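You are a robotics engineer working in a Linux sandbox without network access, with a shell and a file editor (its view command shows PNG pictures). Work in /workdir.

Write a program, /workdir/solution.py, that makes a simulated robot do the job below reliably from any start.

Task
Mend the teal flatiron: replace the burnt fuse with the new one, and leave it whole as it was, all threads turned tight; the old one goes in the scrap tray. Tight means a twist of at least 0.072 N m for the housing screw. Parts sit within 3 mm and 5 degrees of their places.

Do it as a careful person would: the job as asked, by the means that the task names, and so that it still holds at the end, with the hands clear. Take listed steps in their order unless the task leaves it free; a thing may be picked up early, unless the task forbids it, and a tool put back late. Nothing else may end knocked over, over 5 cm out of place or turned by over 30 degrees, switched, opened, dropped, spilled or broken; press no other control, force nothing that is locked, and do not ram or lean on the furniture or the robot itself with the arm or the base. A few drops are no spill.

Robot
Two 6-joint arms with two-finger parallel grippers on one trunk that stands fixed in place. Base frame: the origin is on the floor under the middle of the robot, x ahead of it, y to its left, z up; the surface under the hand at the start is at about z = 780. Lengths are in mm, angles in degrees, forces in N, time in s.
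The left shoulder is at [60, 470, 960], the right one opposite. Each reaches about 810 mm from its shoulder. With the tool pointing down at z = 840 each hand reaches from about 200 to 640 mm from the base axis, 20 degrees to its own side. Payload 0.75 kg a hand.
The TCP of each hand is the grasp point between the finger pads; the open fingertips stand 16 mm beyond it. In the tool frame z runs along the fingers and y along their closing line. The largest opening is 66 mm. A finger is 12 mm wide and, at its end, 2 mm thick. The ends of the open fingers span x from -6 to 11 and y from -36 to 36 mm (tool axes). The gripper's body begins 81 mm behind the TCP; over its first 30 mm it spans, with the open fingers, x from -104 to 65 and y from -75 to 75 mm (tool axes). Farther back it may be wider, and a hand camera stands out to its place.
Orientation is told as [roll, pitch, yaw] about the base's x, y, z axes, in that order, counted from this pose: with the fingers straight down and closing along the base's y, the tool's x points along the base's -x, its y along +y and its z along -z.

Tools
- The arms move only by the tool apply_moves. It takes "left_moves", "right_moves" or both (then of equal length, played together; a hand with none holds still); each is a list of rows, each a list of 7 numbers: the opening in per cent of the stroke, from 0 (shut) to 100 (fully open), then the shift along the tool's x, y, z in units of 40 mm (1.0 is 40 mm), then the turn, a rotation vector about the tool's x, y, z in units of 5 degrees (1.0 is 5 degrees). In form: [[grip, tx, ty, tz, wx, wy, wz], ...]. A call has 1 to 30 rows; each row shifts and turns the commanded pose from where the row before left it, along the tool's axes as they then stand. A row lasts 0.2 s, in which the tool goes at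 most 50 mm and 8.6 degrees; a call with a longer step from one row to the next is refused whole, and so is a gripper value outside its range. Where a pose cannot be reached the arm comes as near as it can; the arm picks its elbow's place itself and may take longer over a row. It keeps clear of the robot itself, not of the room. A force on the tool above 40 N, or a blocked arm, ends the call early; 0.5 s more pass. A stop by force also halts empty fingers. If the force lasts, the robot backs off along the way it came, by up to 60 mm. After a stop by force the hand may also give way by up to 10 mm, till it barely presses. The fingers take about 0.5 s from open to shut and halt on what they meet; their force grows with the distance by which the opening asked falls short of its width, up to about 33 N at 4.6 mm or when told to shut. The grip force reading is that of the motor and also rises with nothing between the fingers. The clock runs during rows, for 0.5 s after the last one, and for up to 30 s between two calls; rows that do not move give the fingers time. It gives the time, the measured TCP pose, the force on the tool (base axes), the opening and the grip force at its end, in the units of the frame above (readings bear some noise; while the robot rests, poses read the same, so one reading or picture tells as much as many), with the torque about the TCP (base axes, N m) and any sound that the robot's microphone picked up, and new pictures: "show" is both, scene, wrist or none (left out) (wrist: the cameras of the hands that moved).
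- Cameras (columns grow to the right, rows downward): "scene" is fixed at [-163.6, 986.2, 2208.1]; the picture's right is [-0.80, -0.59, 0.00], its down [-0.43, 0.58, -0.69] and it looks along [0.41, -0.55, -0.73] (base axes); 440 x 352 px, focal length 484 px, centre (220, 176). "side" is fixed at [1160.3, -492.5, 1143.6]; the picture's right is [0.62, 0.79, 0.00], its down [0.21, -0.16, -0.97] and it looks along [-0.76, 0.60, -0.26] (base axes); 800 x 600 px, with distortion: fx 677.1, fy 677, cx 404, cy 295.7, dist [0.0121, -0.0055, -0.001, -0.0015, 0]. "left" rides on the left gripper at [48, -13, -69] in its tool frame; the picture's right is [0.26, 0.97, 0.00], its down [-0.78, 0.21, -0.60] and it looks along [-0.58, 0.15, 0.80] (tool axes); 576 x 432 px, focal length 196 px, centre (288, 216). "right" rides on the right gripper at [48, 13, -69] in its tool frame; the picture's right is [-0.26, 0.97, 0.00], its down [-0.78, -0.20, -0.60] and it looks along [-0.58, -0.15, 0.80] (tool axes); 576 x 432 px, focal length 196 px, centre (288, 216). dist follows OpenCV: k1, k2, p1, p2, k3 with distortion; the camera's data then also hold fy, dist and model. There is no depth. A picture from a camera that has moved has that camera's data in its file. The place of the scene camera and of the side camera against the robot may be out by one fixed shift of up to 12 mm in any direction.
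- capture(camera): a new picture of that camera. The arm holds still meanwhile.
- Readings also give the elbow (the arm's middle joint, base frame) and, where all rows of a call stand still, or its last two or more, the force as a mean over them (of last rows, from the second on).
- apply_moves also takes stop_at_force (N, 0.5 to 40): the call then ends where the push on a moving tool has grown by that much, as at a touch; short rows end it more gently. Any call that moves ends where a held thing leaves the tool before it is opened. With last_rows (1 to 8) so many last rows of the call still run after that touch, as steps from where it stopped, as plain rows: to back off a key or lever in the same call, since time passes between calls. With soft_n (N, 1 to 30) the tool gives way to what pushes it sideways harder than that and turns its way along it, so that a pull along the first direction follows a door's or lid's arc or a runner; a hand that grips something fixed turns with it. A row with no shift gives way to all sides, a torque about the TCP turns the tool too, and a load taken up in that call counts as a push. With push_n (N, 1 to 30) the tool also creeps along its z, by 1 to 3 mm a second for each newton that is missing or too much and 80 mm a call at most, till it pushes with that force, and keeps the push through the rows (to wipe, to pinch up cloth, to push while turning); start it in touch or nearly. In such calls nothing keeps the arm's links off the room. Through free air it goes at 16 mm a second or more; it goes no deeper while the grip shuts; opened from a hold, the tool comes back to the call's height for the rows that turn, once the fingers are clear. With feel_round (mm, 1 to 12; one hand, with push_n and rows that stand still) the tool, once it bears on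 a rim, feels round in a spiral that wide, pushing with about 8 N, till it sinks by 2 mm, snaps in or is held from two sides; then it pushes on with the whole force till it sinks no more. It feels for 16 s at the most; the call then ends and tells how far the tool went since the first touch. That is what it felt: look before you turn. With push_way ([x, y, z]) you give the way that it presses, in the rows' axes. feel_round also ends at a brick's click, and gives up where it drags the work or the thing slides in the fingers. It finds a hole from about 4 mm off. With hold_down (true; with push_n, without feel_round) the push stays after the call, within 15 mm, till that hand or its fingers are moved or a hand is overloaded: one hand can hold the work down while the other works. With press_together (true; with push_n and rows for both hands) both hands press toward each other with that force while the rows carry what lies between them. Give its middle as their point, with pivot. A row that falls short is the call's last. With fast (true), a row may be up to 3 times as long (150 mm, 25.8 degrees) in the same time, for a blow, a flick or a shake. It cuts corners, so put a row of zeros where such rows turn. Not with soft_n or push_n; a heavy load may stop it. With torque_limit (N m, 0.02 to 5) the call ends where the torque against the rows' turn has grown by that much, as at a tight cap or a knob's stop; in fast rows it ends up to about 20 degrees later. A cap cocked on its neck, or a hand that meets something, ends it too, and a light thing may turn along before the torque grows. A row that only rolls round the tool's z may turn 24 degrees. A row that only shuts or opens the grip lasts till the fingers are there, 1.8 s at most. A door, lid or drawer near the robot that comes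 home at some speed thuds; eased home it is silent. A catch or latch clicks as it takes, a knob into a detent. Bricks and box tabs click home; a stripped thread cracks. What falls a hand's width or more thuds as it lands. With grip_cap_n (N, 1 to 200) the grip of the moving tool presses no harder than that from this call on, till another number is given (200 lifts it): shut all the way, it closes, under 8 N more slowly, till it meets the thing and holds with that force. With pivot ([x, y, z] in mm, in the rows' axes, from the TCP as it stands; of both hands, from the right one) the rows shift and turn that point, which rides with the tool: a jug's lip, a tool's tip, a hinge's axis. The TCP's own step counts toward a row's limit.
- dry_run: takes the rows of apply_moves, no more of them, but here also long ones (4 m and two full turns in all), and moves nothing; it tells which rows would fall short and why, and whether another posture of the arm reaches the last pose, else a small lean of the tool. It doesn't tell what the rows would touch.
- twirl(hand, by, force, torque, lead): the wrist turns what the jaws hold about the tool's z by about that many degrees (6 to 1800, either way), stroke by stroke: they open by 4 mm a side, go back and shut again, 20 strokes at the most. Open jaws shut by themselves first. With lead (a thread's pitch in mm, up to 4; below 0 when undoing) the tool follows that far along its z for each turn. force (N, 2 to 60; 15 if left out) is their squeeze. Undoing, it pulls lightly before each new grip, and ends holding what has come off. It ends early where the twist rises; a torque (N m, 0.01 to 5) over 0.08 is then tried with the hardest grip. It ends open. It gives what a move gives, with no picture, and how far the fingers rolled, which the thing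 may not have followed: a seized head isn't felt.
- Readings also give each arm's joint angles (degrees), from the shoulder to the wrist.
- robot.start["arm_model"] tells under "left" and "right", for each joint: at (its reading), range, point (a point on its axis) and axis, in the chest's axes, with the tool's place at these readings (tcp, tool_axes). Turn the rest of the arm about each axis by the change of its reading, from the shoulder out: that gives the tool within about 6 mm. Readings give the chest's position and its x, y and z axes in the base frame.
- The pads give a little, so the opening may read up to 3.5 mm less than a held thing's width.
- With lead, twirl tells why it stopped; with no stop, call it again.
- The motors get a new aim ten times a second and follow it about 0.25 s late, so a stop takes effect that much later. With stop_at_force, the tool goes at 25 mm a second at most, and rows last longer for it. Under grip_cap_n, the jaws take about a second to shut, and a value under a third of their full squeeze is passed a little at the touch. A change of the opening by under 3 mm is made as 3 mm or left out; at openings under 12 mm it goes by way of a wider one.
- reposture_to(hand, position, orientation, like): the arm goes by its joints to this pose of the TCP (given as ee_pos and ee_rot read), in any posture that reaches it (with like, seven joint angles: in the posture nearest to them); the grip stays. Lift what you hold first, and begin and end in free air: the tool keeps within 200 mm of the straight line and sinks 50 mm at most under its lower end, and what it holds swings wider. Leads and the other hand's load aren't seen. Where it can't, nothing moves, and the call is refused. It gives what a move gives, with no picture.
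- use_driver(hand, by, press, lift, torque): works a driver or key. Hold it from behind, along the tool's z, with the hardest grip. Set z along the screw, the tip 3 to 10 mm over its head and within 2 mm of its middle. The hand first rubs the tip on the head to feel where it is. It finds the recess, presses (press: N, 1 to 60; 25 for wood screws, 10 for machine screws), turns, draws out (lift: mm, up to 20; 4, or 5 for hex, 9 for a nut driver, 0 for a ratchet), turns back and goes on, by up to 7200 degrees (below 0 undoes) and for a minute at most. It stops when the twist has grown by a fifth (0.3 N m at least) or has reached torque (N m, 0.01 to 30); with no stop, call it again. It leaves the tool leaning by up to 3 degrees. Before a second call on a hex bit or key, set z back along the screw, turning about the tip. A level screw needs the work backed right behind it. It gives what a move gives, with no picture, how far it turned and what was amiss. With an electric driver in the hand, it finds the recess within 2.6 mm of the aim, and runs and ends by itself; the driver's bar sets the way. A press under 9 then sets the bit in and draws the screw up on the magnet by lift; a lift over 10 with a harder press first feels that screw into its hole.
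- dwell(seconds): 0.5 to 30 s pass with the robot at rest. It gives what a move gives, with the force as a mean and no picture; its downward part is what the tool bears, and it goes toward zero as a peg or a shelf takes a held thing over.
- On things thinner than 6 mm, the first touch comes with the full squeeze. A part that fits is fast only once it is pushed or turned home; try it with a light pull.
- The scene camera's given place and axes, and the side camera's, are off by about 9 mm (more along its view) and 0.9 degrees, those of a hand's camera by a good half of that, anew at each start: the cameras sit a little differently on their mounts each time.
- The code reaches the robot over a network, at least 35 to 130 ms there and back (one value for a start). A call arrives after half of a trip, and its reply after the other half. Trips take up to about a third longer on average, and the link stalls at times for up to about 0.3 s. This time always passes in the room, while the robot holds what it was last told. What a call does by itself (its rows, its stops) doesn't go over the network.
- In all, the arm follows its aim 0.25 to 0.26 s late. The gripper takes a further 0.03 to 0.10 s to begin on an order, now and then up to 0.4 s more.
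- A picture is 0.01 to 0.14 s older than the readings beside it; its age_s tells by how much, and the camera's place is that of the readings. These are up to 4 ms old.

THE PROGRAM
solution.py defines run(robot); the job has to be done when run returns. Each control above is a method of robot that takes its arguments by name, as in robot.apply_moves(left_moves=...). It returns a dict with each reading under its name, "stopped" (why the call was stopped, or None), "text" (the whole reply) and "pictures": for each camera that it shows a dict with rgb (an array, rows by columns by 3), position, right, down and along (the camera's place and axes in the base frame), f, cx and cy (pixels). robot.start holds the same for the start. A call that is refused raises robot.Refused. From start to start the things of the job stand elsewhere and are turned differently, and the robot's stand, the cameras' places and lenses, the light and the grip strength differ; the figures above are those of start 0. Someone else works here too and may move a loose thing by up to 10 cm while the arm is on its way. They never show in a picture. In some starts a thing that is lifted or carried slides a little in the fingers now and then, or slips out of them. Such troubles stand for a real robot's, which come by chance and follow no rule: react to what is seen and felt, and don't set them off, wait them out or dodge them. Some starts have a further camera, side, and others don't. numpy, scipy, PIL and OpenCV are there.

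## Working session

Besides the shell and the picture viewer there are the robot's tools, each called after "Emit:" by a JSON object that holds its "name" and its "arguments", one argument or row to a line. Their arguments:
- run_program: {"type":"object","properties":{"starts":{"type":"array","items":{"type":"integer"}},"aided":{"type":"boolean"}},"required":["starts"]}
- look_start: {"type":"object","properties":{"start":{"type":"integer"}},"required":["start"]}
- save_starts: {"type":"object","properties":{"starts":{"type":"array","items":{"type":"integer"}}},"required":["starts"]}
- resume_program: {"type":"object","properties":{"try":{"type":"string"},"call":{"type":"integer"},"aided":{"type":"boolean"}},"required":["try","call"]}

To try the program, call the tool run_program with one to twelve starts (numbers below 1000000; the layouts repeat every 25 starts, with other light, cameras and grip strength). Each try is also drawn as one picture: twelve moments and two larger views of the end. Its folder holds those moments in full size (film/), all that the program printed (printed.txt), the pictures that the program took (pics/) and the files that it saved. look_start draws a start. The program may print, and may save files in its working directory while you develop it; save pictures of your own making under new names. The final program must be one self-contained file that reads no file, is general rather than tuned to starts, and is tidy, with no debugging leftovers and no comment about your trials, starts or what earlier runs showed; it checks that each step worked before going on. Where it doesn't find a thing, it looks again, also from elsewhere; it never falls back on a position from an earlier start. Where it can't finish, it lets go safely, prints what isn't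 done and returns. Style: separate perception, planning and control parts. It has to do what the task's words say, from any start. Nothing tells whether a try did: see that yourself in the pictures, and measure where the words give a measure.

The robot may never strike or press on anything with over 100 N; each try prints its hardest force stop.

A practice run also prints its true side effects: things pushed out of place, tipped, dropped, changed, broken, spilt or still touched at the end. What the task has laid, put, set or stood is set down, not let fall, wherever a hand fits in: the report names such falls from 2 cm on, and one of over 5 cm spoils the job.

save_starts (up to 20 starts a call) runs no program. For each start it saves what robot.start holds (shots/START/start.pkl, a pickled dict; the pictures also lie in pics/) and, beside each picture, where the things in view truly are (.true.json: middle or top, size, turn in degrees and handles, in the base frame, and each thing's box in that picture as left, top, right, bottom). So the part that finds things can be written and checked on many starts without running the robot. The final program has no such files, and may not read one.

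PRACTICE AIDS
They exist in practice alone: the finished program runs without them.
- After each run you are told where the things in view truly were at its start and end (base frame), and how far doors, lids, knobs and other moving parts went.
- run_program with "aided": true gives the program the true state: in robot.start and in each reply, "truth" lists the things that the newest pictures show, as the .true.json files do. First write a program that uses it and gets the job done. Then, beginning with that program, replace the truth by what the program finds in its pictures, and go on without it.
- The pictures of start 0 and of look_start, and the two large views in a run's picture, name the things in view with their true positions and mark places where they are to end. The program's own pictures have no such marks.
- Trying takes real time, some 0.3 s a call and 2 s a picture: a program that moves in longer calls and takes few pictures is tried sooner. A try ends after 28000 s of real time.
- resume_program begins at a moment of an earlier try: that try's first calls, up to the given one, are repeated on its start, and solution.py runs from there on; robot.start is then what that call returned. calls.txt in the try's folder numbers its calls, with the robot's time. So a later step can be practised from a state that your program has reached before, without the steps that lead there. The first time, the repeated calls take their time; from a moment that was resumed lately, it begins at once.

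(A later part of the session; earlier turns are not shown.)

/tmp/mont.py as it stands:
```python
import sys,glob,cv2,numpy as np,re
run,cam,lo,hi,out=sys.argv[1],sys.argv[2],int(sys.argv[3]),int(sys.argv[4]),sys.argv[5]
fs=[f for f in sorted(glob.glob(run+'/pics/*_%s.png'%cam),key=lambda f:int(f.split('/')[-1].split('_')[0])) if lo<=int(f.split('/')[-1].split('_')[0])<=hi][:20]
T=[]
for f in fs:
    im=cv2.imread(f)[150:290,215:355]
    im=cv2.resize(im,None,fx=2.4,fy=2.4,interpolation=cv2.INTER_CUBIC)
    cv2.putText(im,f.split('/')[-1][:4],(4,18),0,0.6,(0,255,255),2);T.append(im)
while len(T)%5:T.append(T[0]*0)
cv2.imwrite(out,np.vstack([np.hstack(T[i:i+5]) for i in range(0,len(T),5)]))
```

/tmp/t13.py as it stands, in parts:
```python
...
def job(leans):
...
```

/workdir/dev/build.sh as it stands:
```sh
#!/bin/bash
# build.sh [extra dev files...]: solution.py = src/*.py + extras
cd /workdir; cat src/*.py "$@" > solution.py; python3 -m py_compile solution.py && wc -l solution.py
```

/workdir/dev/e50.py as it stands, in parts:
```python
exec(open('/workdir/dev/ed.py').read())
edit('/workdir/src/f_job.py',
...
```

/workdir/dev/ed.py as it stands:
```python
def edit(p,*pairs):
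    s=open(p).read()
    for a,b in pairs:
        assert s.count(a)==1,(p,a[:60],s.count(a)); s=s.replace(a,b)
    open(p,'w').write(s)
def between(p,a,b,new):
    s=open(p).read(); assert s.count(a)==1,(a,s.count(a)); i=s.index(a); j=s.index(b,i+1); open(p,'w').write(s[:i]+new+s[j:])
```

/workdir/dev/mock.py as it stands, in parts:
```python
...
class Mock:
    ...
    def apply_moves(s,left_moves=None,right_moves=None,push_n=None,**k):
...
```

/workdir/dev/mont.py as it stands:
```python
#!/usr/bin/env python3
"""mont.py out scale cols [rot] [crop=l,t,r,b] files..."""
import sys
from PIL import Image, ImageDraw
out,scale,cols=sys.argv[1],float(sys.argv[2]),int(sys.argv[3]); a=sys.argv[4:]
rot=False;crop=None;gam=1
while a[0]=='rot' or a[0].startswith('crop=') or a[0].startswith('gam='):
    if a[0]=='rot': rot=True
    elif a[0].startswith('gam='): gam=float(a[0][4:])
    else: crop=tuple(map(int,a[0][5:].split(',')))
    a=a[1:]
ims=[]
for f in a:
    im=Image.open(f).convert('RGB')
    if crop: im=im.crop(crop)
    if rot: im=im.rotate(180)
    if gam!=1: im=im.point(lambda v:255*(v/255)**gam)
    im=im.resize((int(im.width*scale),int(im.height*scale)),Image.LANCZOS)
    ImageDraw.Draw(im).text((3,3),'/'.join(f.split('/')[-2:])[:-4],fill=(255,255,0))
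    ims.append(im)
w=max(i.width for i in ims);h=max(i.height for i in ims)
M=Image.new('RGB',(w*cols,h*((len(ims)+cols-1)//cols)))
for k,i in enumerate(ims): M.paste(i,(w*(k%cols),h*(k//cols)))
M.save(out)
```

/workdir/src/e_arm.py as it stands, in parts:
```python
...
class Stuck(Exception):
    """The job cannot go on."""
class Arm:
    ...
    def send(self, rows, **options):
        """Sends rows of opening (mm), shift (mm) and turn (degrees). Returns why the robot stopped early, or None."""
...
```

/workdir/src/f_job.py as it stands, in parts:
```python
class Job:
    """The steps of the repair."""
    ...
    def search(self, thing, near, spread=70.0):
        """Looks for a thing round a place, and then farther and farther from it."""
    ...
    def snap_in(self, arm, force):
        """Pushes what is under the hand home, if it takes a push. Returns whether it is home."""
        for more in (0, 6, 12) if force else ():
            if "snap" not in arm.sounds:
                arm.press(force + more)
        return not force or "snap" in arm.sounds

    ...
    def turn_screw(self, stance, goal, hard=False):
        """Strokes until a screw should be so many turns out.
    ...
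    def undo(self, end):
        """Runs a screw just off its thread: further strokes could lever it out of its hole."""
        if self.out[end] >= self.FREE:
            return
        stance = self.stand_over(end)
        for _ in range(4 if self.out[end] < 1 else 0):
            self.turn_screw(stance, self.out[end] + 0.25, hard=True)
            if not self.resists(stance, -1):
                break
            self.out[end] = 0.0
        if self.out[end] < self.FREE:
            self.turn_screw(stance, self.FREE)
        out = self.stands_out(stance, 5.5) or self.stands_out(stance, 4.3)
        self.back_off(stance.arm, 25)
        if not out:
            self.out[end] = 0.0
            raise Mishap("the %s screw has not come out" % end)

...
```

```bash
cd /workdir; grep -n "push_n\|soft_n\|snap_in\|\.press(\|def press\|force=" src/*.py; sed -n '/def put_on/,/def watch(/p' src/f_job.py; sed -n '/def press/,/^    def [a-oq-z]/p' src/e_arm.py; sed -n '/def run(self/,/def use/p' src/f_job.py; for s in 260 266 267; do tail -22 runs/066_start$s/calls.txt | tr '\n' ';'; echo; done; grep -n "def iron_parts" -A22 src/*.py
```

```text
src/e_arm.py:246:    def press(self, force):
src/e_arm.py:248:        self.send([np.r_[self.opening, np.zeros(6)]] * 8, push_n=force, push_way=(-self.pose[2, :3]).tolist())
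src/f_job.py:533:            went = left < 3.5 and bears and self.snap_in(arm, part.snap)
src/f_job.py:541:    def snap_in(self, arm, force):
src/f_job.py:545:                arm.press(force + more)
src/f_job.py:645:        home = height < 6 and self.snap_in(arm, needle.snap)
    def put_on(self, part):
        if part not in self.bench.loose:
            grip = self.any_grip(part)
            return self.locate(self.iron, grip.arm, self.iron.pose @ grip.pose, grip.hold.opening)
        way = self.planner.way_out(part)
        turned = inverse(self.iron.pose) @ self.bring(part, part.seats(self.iron.pose), way)
        arm = self.grip.arm
        self.travel(arm, shifted(self.iron.pose @ turned, way[-1] + (0, 0, 6)) @ self.grip.pose)
        try:
            self.fit(part, turned)
        except Mishap:
            if self.held:
                self.check(arm, arm.line(shifted(self.iron.pose @ turned, way[-1]) @ self.grip.pose, 5))
                self.let_go()
                self.locate(self.iron, arm, self.iron.pose @ turned @ self.grip.pose, arm.STROKE)
            raise
        tool = arm.pose
        self.leave_in_seat()
        self.locate(self.iron, arm, tool, self.grip.hold.opening)

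    def fit(self, part, turned):
        """Takes the held part through its gates and into its seat. It feels round for them, with a new aim from
        above after every few tries. At the very last try, screws that miss their posts are left for later.
        """
        arm, self.side_views = self.grip.arm, {}
        for first in range(0, 16, 4):
            tries = [np.zeros(3)] + spiral(12)[first:first + 4]
            if all(any(self.insert(part, gate, turned, aside, len(tries) > 1) for aside in tries)
                   for gate in part.gates):
                return
            top = shifted(self.iron.pose @ turned, self.planner.way_out(part)[-1] + (0, 0, 6))
            self.check(arm, arm.line(top @ self.grip.pose, 5))
        raise Mishap("the %s does not go in" % part.name)

    def take_aim(self, turned):
        """Measures the held part and the iron in one view. Returns the tool's pose that seats the part."""
        view = self.weigh_up()
        for scale, reaches in ((1, (8, 5, 3, 2)), (4, (18, 12, 8, 5, 3, 2))):
            spread = np.multiply((1.5, 1.5, 0.5, 0.2, 0.2, 1), (scale, scale, 1, 1, 1, scale))
            seen = self.bench.sighting(self.iron, [view], spread, reaches=reaches)
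            if seen.quality > 0.55 and seen.count > 60:
                self.iron.pose = seen.pose
                break
        if apply(self.grip.pose, TIP_CORNERS)[:, 2].min() < HOLDER_TOP + 0.5:
            self.held.holds = [hold._replace(floor=hold.floor + 0.7) for hold in self.held.holds]
            raise Mishap("the fingertips would meet the holder before the %s is home" % self.held.name)
        return self.tool_for(self.iron.pose @ turned)

    def insert(self, part, gate, turned, aside, watched):
        """Lowers the held part through a gate, and after the last one into its seat. Returns whether it went."""
        arm, housing, last = self.grip.arm, HOUSING in part.shapes, gate is part.gates[-1]
        tool = shifted(self.take_aim(turned), self.iron.pose[:3, :3] @ (aside * gate.play))
        focus = apply(inverse(self.grip.pose), gate.point)
        if arm.pose[2, 3] - tool[2, 3] > gate.height + 9:
            self.check(arm, arm.line(raised(tool, gate.height + 8), 4))
        hanging, error = self.hanging_screws() if housing and last else ([], np.zeros(3))
        tool, height = shifted(tool, -error * (1, 1, 0)), gate.height - error[2]
        self.check(arm, arm.thread(raised(tool, height), focus, np.clip(70 / part.size, 0.25, 0.8), gate.through))
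        arm.sounds = ""
        if not last:
            went = not arm.sink(raised(tool, height - 9), focus=focus)[1] and self.needle_enters()
        elif watched and not self.screws_enter(hanging):
            went = False
        else:
            left, bears = arm.sink(tool, beyond=4.0, bearing=6, focus=focus)
            self.check(arm)
            went = left < 3.5 and bears and self.snap_in(arm, part.snap)
        if not went:
            arm.resync()
            if housing:
                arm.rise(tool, height + 2)
            self.check(arm, arm.line(raised(tool, height + 9), 4))
        return went

    def snap_in(self, arm, force):
        """Pushes what is under the hand home, if it takes a push. Returns whether it is home."""
        for more in (0, 6, 12) if force else ():
            if "snap" not in arm.sounds:
                arm.press(force + more)
        return not force or "snap" in arm.sounds

    def watch(self, x):
    def press(self, force):
        """Pushes straight down for a moment. The command is not known after that, until a resync."""
        self.send([np.r_[self.opening, np.zeros(6)]] * 8, push_n=force, push_way=(-self.pose[2, :3]).tolist())
        self.command = self.q.copy()

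    def strokes(self, count, angle, opening, shut):
    def run(self):
        steps, refused = self.steps(), self.arms[0].robot.Refused
        try:
            while steps:
                self.report(steps[0][0])
                self.attempt(steps[0][1])
                steps.pop(0)
        except (Stuck, refused) as trouble:
            print("Stopped:", trouble)
            print("Not done:", "; ".join(name for name, _ in steps))
        try:
            self.let_go()
            self.use(None)
        except (Mishap, Stuck, refused) as trouble:
            print("The hands are not at rest:", trouble)

    def attempt(self, step):
        for tries_left in range(self.TRIES)[::-1]:
            try:
                self.let_go()
                self.recover()
                return step()
            except Mishap as mishap:
                if not tries_left:
                    raise Stuck(mishap)
                self.report("once more: %s" % mishap)

    def report(self, news):
        print("%5.0f s  %s" % (max(arm.reply["time_s"] for arm in self.arms), news))

    # Moving

    def use(self, arm):
1334 2377.9 s apply_moves;1335 2380.1 s apply_moves;1336 2381.0 s reposture_to;1337 2382.1 s apply_moves;1338 2385.1 s apply_moves;1339 2385.8 s reposture_to;1340 2385.9 s capture;1341 2387.7 s apply_moves;1342 2388.8 s apply_moves;1343 2389.7 s apply_moves;1344 2390.8 s apply_moves;1345 2391.7 s apply_moves;1346 2392.5 s reposture_to;1347 2393.9 s apply_moves;1348 2394.6 s reposture_to;1349 2396.2 s apply_moves;1350 2397.8 s apply_moves;1351 2398.6 s reposture_to;1352 2398.7 s capture;1353 2405.4 s apply_moves;1354 2408.6 s apply_moves;1355 2409.3 s reposture_to;
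1502 2568.7 s apply_moves;1503 2569.7 s apply_moves;1504 2571.9 s apply_moves;1505 2574.0 s apply_moves;1506 2574.9 s reposture_to;1507 2576.1 s apply_moves;1508 2582.8 s apply_moves;1509 2583.5 s reposture_to;1510 2583.6 s capture;1511 2585.4 s apply_moves;1512 2586.4 s apply_moves;1513 2587.3 s apply_moves;1514 2588.3 s apply_moves;1515 2589.1 s reposture_to;1516 2590.5 s apply_moves;1517 2591.2 s reposture_to;1518 2592.8 s apply_moves;1519 2594.4 s apply_moves;1520 2595.2 s reposture_to;1521 2595.3 s capture;1522 2601.4 s apply_moves;1523 2602.2 s reposture_to;
2053 3251.5 s reposture_to;2054 3252.7 s apply_moves;2055 3258.4 s apply_moves;2056 3259.2 s reposture_to;2057 3259.3 s capture;2058 3261.0 s apply_moves;2059 3261.9 s apply_moves;2060 3262.9 s apply_moves;2061 3263.9 s apply_moves;2062 3264.9 s apply_moves;2063 3265.9 s apply_moves;2064 3266.9 s apply_moves;2065 3267.7 s reposture_to;2066 3269.1 s apply_moves;2067 3269.8 s reposture_to;2068 3271.4 s apply_moves;2069 3273.1 s apply_moves;2070 3273.9 s reposture_to;2071 3273.9 s capture;2072 3280.7 s apply_moves;2073 3282.7 s apply_moves;2074 3283.5 s reposture_to;
src/d_plan.py:40:def iron_parts():
src/d_plan.py-41-    fuse_holds = [Hold((FUSE_X, 0, 20.5), 13, (0, 180), 35.0, 48, 18.0),
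src/d_plan.py-42-                  Hold((FUSE_X, 0, 20.5), 13, (90, -90), 11.5, 27, 18.0, firm=False)]
src/d_plan.py-43-    fuse_gates = [Gate(3, (FUSE_X, 0, FLOOR))]
src/d_plan.py-44-    handle = [(x, 0, HANDLE_TOP) for x in (-65, -45, -25, -5)]
src/d_plan.py-45-    heel_x, between_screws = np.mean(HEEL_FACES), np.mean(list(SCREWS.values()))
src/d_plan.py-46-    parts = [
src/d_plan.py-47-        Part("heel rest", [HEEL], [Hold((heel_x, 0, 96), 2, (90, -90), 13.5, 27)],
src/d_plan.py-48-             [(0, 0, 25), (-12, 0, 40), (-20, 0, 66)], [Gate(20, (heel_x, 0, 19))], snap=21, anchors=handle),
src/d_plan.py-49-        Part("housing", [HOUSING], [Hold((-17, 0, 123), 0, (0, 180), 29.5, 46)], [(0, 0, 54)],
src/d_plan.py-50-             [Gate(41, (NEEDLE_X, 0, 16)), Gate(8, (between_screws, 0, 50), 0.7, (0.15, 0.5, 0))]),
src/d_plan.py-51-        Part("tank", [TANK], [Hold((-18, side * 32, 51.5), 10.5, (0, 180), 32.5, 45) for side in (1, -1)],
src/d_plan.py-52-             [(0, 0, 40)], [Gate(15, (-18, 0, SKIRT_TOP))]),
src/d_plan.py-53-        Part("skirt", [SKIRT], [Hold((-18, 0, 38.5), 10.5, (0, 180), 27.3, 42)], [(0, 0, 62)],
src/d_plan.py-54-             [Gate(32, (between_screws, 0, 26))]),
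src/d_plan.py-55-        Part("burnt fuse", [BURNT_FUSE], fuse_holds, [(0, 0, 30)], fuse_gates, turns=(0, 180), latched=True),
src/d_plan.py-56-        Part("new fuse", [NEW_FUSE], fuse_holds, [(0, 0, 30)], fuse_gates, snap=17, turns=(0, 180)),
src/d_plan.py-57-        Part("needle", [NEEDLE], [Hold((NEEDLE_X, 0, 74), 10, (0, 30, -30), 21.5, 36)], [(0, 0, 25)], [], snap=16,
src/d_plan.py-58-             anchors=handle)]
src/d_plan.py-59-    return {part.name: part for part in parts}
src/d_plan.py-60-
src/d_plan.py-61-
src/d_plan.py-62-def aimed(point, distance, lean, toward, roll=0.0):
```

View /workdir/runs/066_start260/film.png

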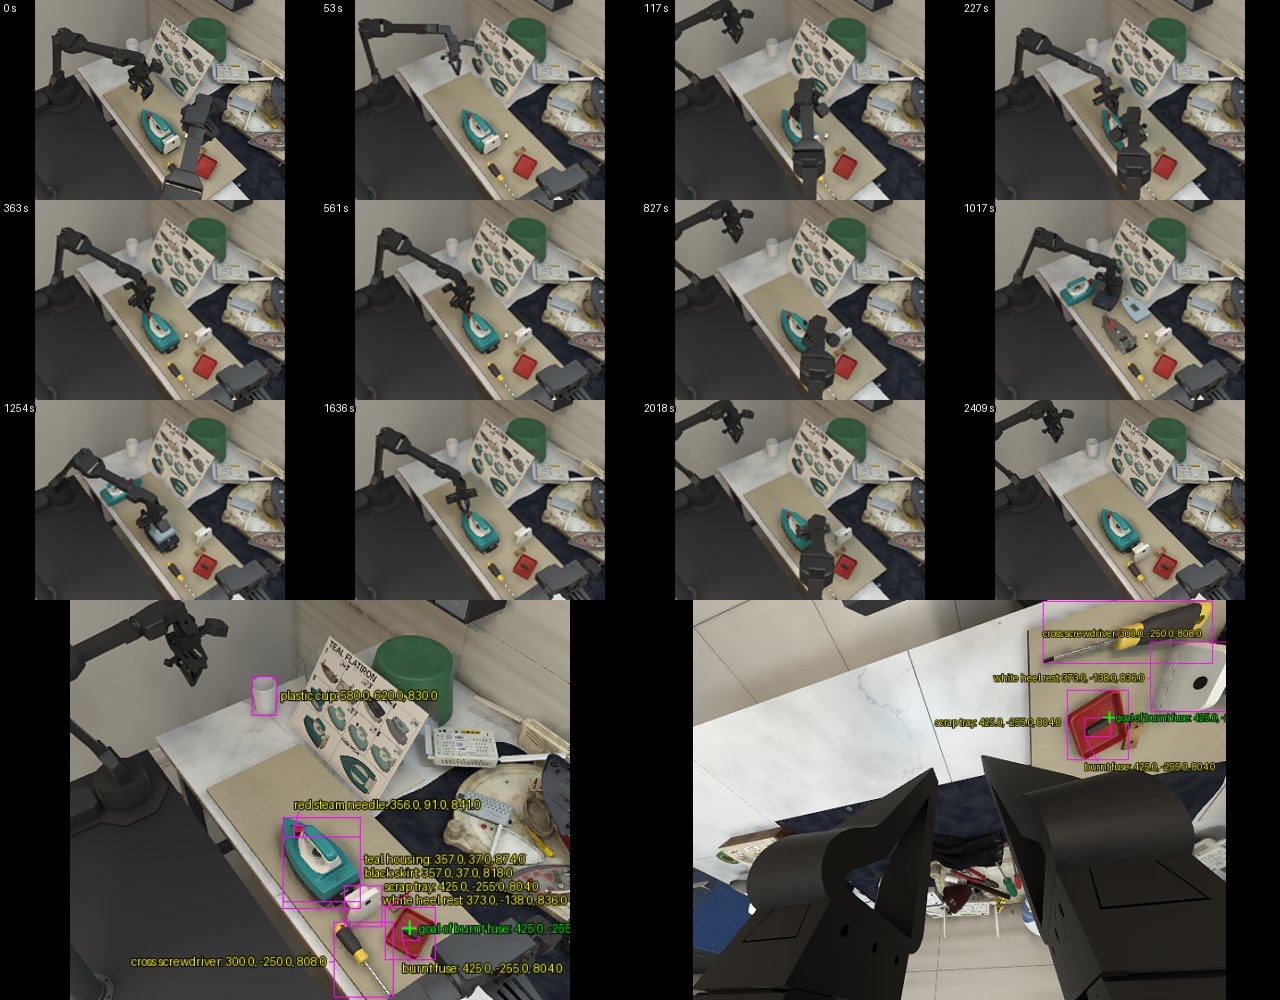

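```bash
cd /workdir; python3 /tmp/mont.py runs/066_start253 left 270 620 /tmp/m253.png; for s in 260 266 267 250 251; do echo $s; python3 - <<E
L=[l.split() for l in open('runs/066_start$s/calls.txt')]
print(' '.join('%s:%s%.1f'%(L[i][0],L[i][3][0],float(L[i][1])-float(L[i-1][1])) for i in range(len(L)-52,len(L))))
E
ls runs/066_start$s/pics/*.png | sed 's/.*\///' | sort -n | tail -6 | tr '\n' ' '; echo; done; sed -n '/def send/,/^    def [a-r]/p' src/e_arm.py | head -50
```

```text
260
1304:a1.0 1305:a1.1 1306:a1.0 1307:a0.9 1308:a1.0 1309:a1.2 1310:a1.0 1311:a1.0 1312:a1.0 1313:a1.0 1314:a1.0 1315:a1.1 1316:a1.0 1317:a0.9 1318:a1.0 1319:a1.0 1320:a1.0 1321:a1.0 1322:a1.0 1323:a1.0 1324:a1.0 1325:a0.9 1326:a1.0 1327:a0.9 1328:a1.0 1329:a1.0 1330:a1.0 1331:a0.9 1332:a1.0 1333:a1.0 1334:a2.1 1335:a2.2 1336:r0.9 1337:a1.1 1338:a3.0 1339:r0.7 1340:c0.1 1341:a1.8 1342:a1.1 1343:a0.9 1344:a1.1 1345:a0.9 1346:r0.8 1347:a1.4 1348:r0.7 1349:a1.6 1350:a1.6 1351:r0.8 1352:c0.1 1353:a6.7 1354:a3.2 1355:r0.7
1330_left.png 1348_right.png 1351_right.png 1366_right.png 1409_right.png 1421_right.png 
266
1472:c0.1 1473:a1.1 1474:a1.0 1475:a1.0 1476:a1.0 1477:a0.9 1478:a1.0 1479:a1.0 1480:a0.9 1481:a1.0 1482:a1.0 1483:a1.0 1484:a1.9 1485:a1.0 1486:a1.0 1487:a0.9 1488:a1.0 1489:a1.0 1490:a1.0 1491:a0.9 1492:a1.0 1493:a0.9 1494:a1.0 1495:a0.9 1496:a1.1 1497:a1.0 1498:a0.9 1499:a1.0 1500:a1.0 1501:a1.0 1502:a0.9 1503:a1.0 1504:a2.2 1505:a2.1 1506:r0.9 1507:a1.2 1508:a6.7 1509:r0.7 1510:c0.1 1511:a1.8 1512:a1.0 1513:a0.9 1514:a1.0 1515:r0.8 1516:a1.4 1517:r0.7 1518:a1.6 1519:a1.6 1520:r0.8 1521:c0.1 1522:a6.1 1523:r0.8
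1468_right.png 1485_right.png 1518_right.png 1540_right.png 1578_right.png 1589_right.png 
267
2023:a0.9 2024:a1.0 2025:a1.0 2026:a1.0 2027:a1.0 2028:a0.9 2029:a1.0 2030:a1.0 2031:a1.0 2032:a1.0 2033:a0.9 2034:a2.2 2035:a1.0 2036:a1.0 2037:a1.0 2038:a0.9 2039:a1.0 2040:a1.0 2041:a1.0 2042:a1.0 2043:a0.9 2044:a1.0 2045:a1.0 2046:a1.0 2047:a1.0 2048:a0.9 2049:a1.0 2050:a1.0 2051:a2.2 2052:a2.2 2053:r0.9 2054:a1.2 2055:a5.7 2056:r0.8 2057:c0.1 2058:a1.7 2059:a0.9 2060:a1.0 2061:a1.0 2062:a1.0 2063:a1.0 2064:a1.0 2065:r0.8 2066:a1.4 2067:r0.7 2068:a1.6 2069:a1.7 2070:r0.8 2071:c0.0 2072:a6.8 2073:a2.0 2074:r0.8
2056_left.png 2073_right.png 2076_right.png 2093_right.png 2132_right.png 2146_right.png 
250
1276:a1.0 1277:a0.9 1278:a1.0 1279:a1.0 1280:a0.9 1281:a1.0 1282:a0.9 1283:a1.0 1284:a0.9 1285:a1.0 1286:a1.4 1287:r0.7 1288:a1.8 1289:a6.9 1290:a3.1 1291:r0.8 1292:c0.0 1293:a3.3 1294:a1.0 1295:a1.0 1296:a0.9 1297:a1.0 1298:a0.9 1299:a1.0 1300:a0.9 1301:a1.0 1302:a0.9 1303:a1.0 1304:a1.0 1305:a1.1 1306:a1.0 1307:a0.9 1308:a1.0 1309:a0.9 1310:a1.0 1311:a0.9 1312:a1.0 1313:a1.0 1314:a0.9 1315:a1.0 1316:a0.9 1317:a1.0 1318:a2.1 1319:r0.8 1320:a1.8 1321:r0.8 1322:a1.5 1323:a2.1 1324:r0.8 1325:c0.0 1326:a6.2 1327:r0.8
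1301_right.png 1319_left.png 1333_right.png 1336_right.png 1358_right.png 1391_right.png 
251
1276:a1.0 1277:a1.0 1278:a1.0 1279:a1.0 1280:a1.2 1281:a1.0 1282:a1.0 1283:a1.0 1284:a1.0 1285:a1.0 1286:a1.4 1287:r0.9 1288:a1.7 1289:a7.0 1290:a2.8 1291:r0.8 1292:c0.1 1293:a3.3 1294:a1.0 1295:a1.0 1296:a1.0 1297:a1.0 1298:a1.0 1299:a1.0 1300:a1.8 1301:a1.0 1302:a1.0 1303:a1.0 1304:a1.0 1305:a1.0 1306:a1.0 1307:a1.0 1308:a1.0 1309:a1.0 1310:a1.0 1311:a1.0 1312:a1.0 1313:a1.0 1314:a0.9 1315:a1.0 1316:a1.0 1317:a1.0 1318:a2.2 1319:r0.9 1320:a1.8 1321:r0.8 1322:a1.6 1323:a1.8 1324:r0.8 1325:c0.1 1326:a4.6 1327:r0.8
1302_right.png 1323_left.png 1337_right.png 1340_right.png 1358_right.png 1391_right.png 
    def send(self, rows, **options):
        """Sends rows of opening (mm), shift (mm) and turn (degrees). Returns why the robot stopped early, or None."""
        rows = (np.array(rows, float) / np.r_[self.STROKE / 100, 40, 40, 40, 5, 5, 5]).round(7).tolist()
        for first in range(0, len(rows), 30):
            self.take(self.robot.apply_moves(**{self.side + "_moves": rows[first:first + 30]}, **options))
            if self.reply["stopped"]:
                self.command = self.q.copy()
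                return self.reply["stopped"]
        return None

    def play(self, commands, rest=1, **options):
```

View /tmp/m253.png

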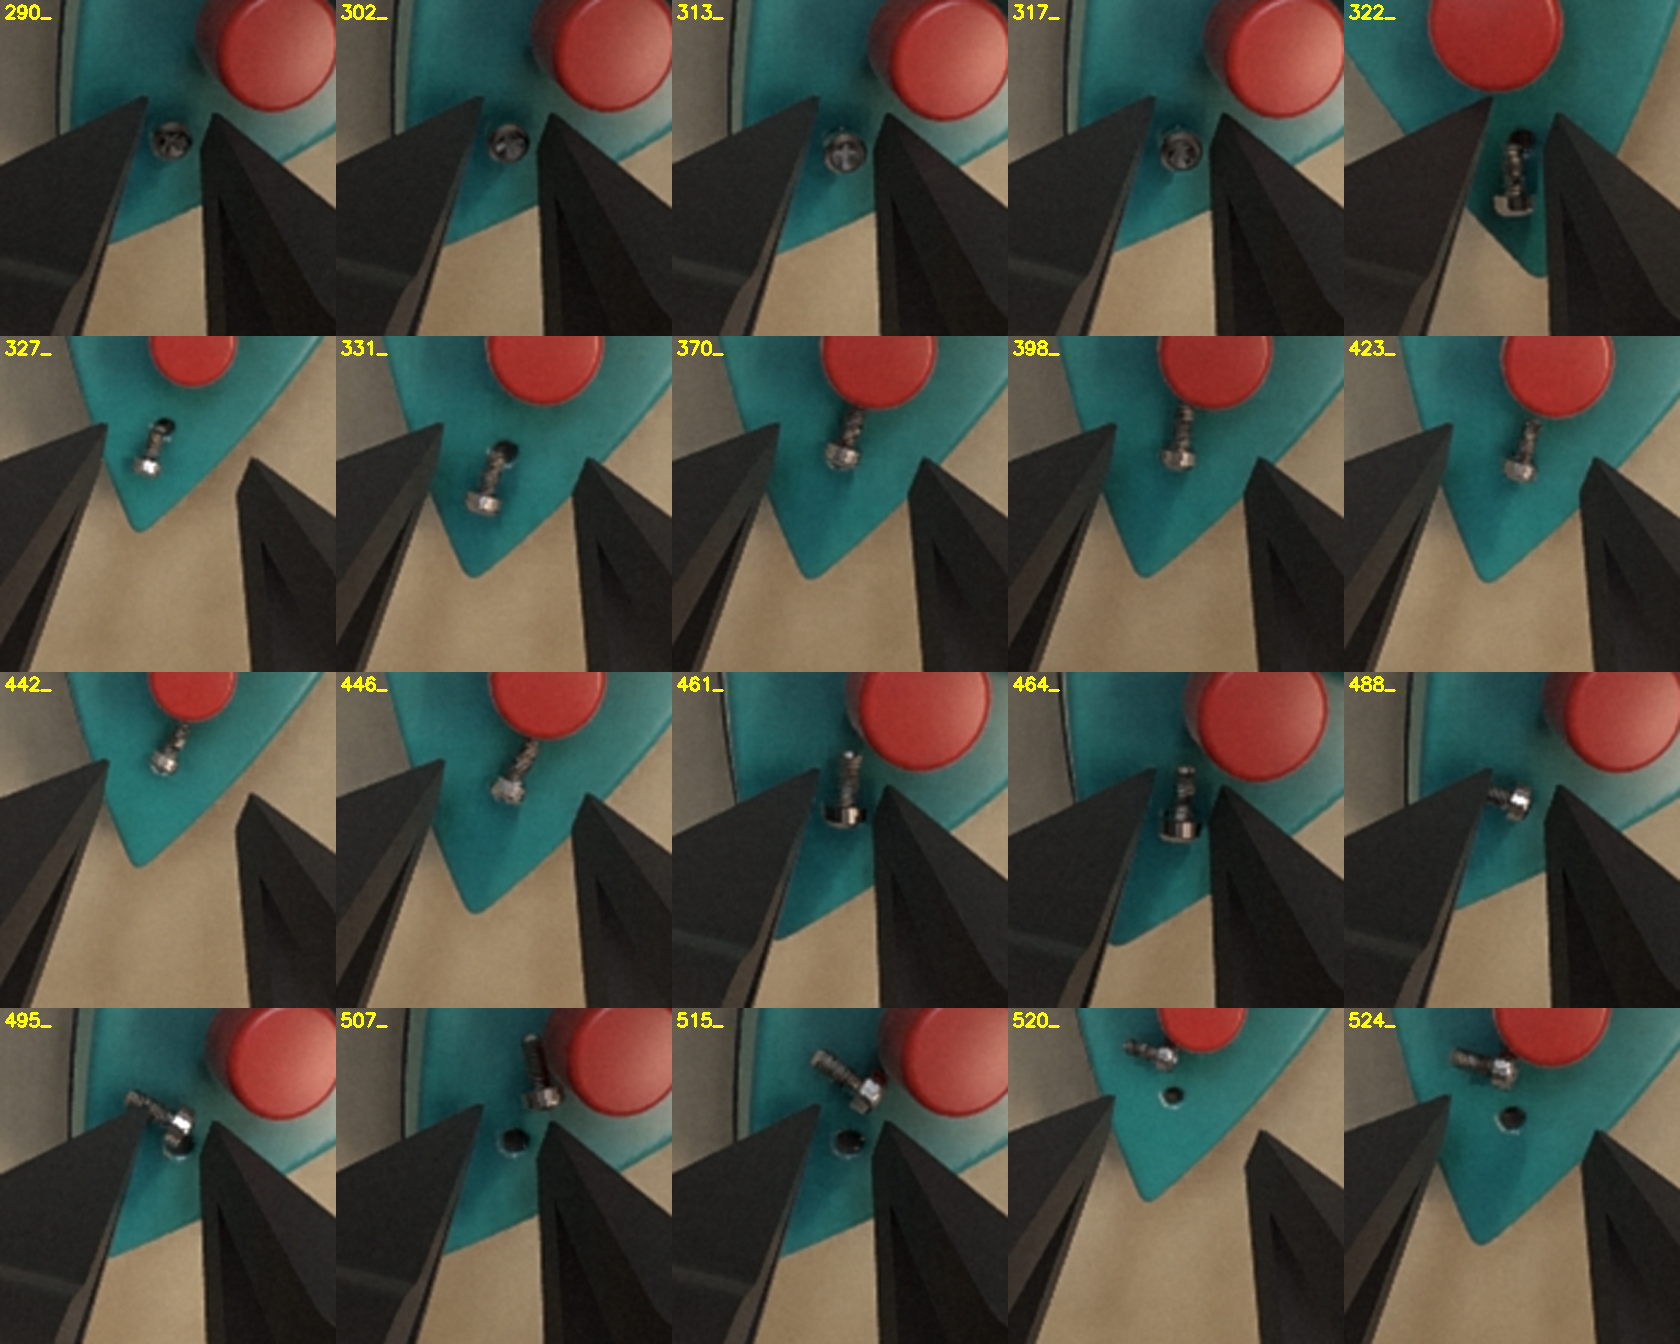

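View /workdir/runs/066_start253/film.png

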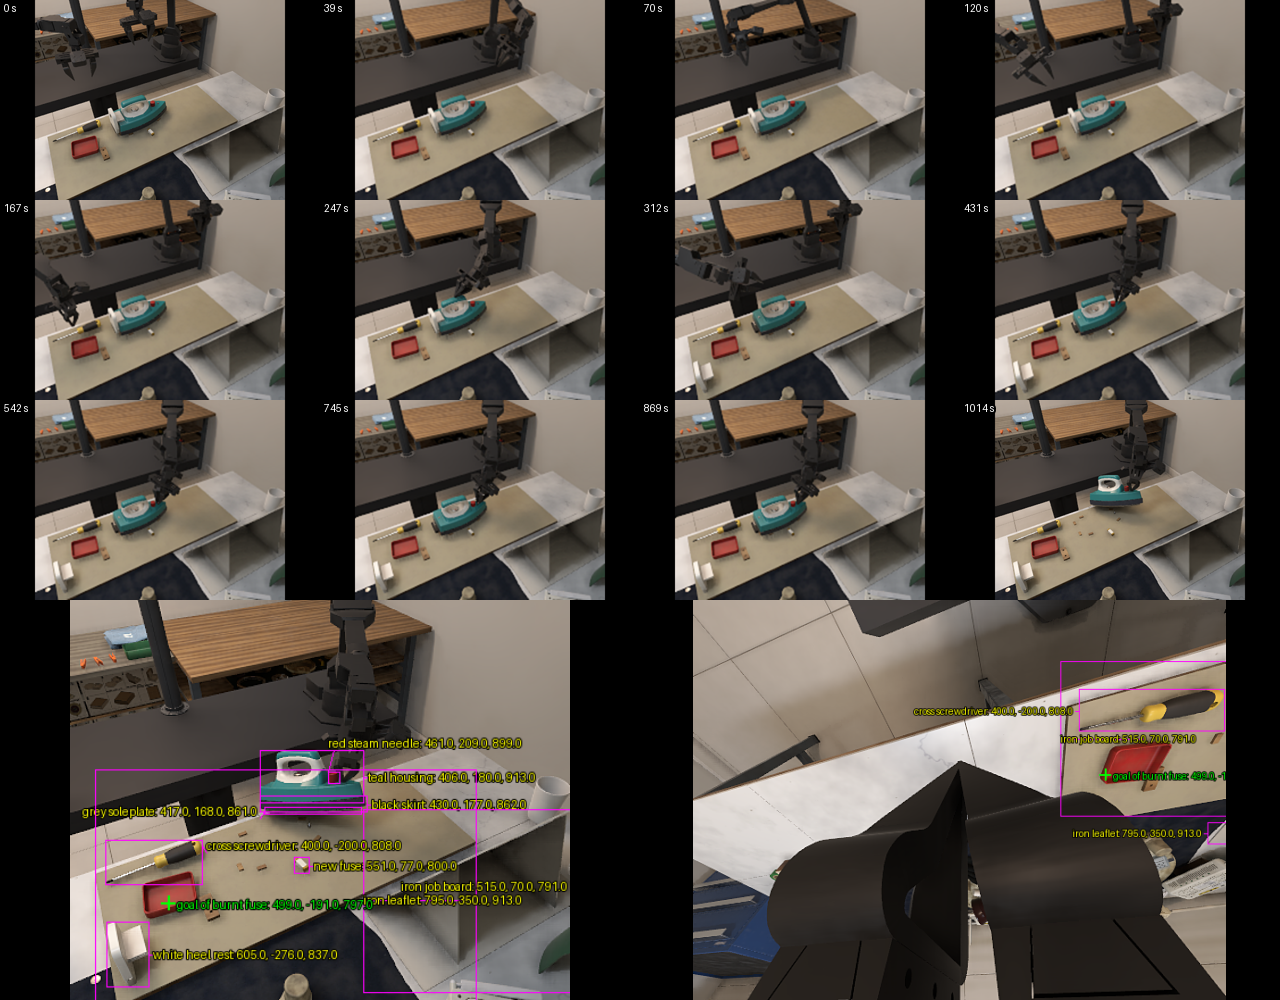

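```bash
cd /workdir; cat > /tmp/e3.py <<'E'
exec(open('dev/ed.py').read())
edit('src/e_arm.py',
("""        self.send([np.r_[self.opening, np.zeros(6)]] * 8, push_n=force, push_way=(-self.pose[2, :3]).tolist())
""", """        rows, down = [np.r_[self.opening, np.zeros(6)]] * 8, (-self.pose[2, :3]).tolist()
        self.send(rows, push_n=min(force, self.HARDEST_PUSH), push_way=down)
"""))
edit('src/f_job.py',
("""        if self.out[end] < self.FREE:
            self.turn_screw(stance, self.FREE)
""", """        threaded = self.out[end] < self.FREE
        if threaded:
            self.turn_screw(stance, self.FREE)
"""),
("""        if not out:
            self.out[end] = 0.0
""", """        if not out and not threaded:
            raise Stuck("the %s screw has left its hole" % end)
        if not out:
            self.out[end] = 0.0
"""))
import re
s=open('src/e_arm.py').read()
m=re.search(r'^    STROKE\b.*\n',s,re.M); print(m.group(0))
s=s[:m.end()]+"    HARDEST_PUSH = 30\n"+s[m.end():]
open('src/e_arm.py','w').write(s)
E
python3 /tmp/e3.py; bash dev/build.sh; diff bak/solution_13.py solution.py; awk 'length>120' solution.py | wc -l; grep -n "^class \(Stuck\|Mishap\|Caught\)" solution.py; grep -n "torque_limit\|grip_cap_n\|stop_at_force\|open(\|pickle\|truth" solution.py
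cat >> /tmp/t13.py <<'E'
j=job([np.ones(3)]*2); j.stands_out=lambda s,h:False
try:
    for _ in range(3):
        try: j.undo('nose'); break
        except S.Mishap as m: print(' [%s]'%m,end='')
except S.Stuck as s: print(' STUCK',s)
class A(S.Arm):
    pose=np.eye(4)
    def __init__(s): s.opening=0; s.q=np.zeros(6); s.sounds=''; s.side='left'; s.robot=MagicMock(); s.reply={'stopped':None}
    def take(s,r): pass
a=A(); print(S.Job.snap_in(None,a,21),[c.kwargs['push_n'] for c in a.robot.apply_moves.call_args_list], a.robot.apply_moves.call_args.kwargs['push_way'])
E
timeout 30 python3 /tmp/t13.py; mkdir -p bak/14; cp src/*.py bak/14/; cp solution.py bak/solution_14.py
```

```text
    STROKE = 66.0

2551 solution.py
1459a1460
>     HARDEST_PUSH = 30
1679c1680,1681
<         self.send([np.r_[self.opening, np.zeros(6)]] * 8, push_n=force, push_way=(-self.pose[2, :3]).tolist())
---
>         rows, down = [np.r_[self.opening, np.zeros(6)]] * 8, (-self.pose[2, :3]).tolist()
>         self.send(rows, push_n=min(force, self.HARDEST_PUSH), push_way=down)
2508c2510,2511
<         if self.out[end] < self.FREE:
---
>         threaded = self.out[end] < self.FREE
>         if threaded:
2511a2515,2516
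>         if not out and not threaded:
>             raise Stuck("the %s screw has left its hole" % end)
0
1439:class Mishap(Exception):
1443:class Caught(Mishap):
1447:class Stuck(Exception):
1671:        self.play([], 10, grip_cap_n=force)
1676:            self.play([], 1, grip_cap_n=200)
2482:            stopped = 6.5 < arm.gap < 10 and "torque" in (arm.roll(22 * sense, torque_limit=0.02) or "")
 0.00 0.17 0.34 1.93 3.53 5.12 5.44 5.76 6.08 6.40 6.72 => 6.72 | 6.15 4.56 2.96 1.37 -0.23 -0.54 -0.17 -0.34 -0.51 -0.68 -0.85 -1.02
 0.00 0.17 0.34 1.93 3.53 5.12 5.44 5.76 [the fingers do not get the nose screw] 5.76 stand_up 6.15 => 6.50 | 6.15 4.56 2.96 1.37 -0.23 -0.54 -0.17 -0.34 -0.51 -0.68 -0.85 -1.02
 0.00 0.17 0.34 1.93 3.53 5.12 5.44 5.76 [the fingers do not get the nose screw] 5.76 6.08 6.40 6.72 => 6.72 | 6.15 4.56 2.96 1.37 -0.23 -0.54 -0.17 -0.34 -0.51 -0.68 -0.85 -1.02
 0.00 0.17 0.34 1.93 3.53 5.12 5.44 5.76 [the fingers do not get the nose screw] 5.76 stand_up 6.15 STUCK the nose screw has left its hole
False [21, 27, 30] [-0.0, -0.0, -1.0]
```

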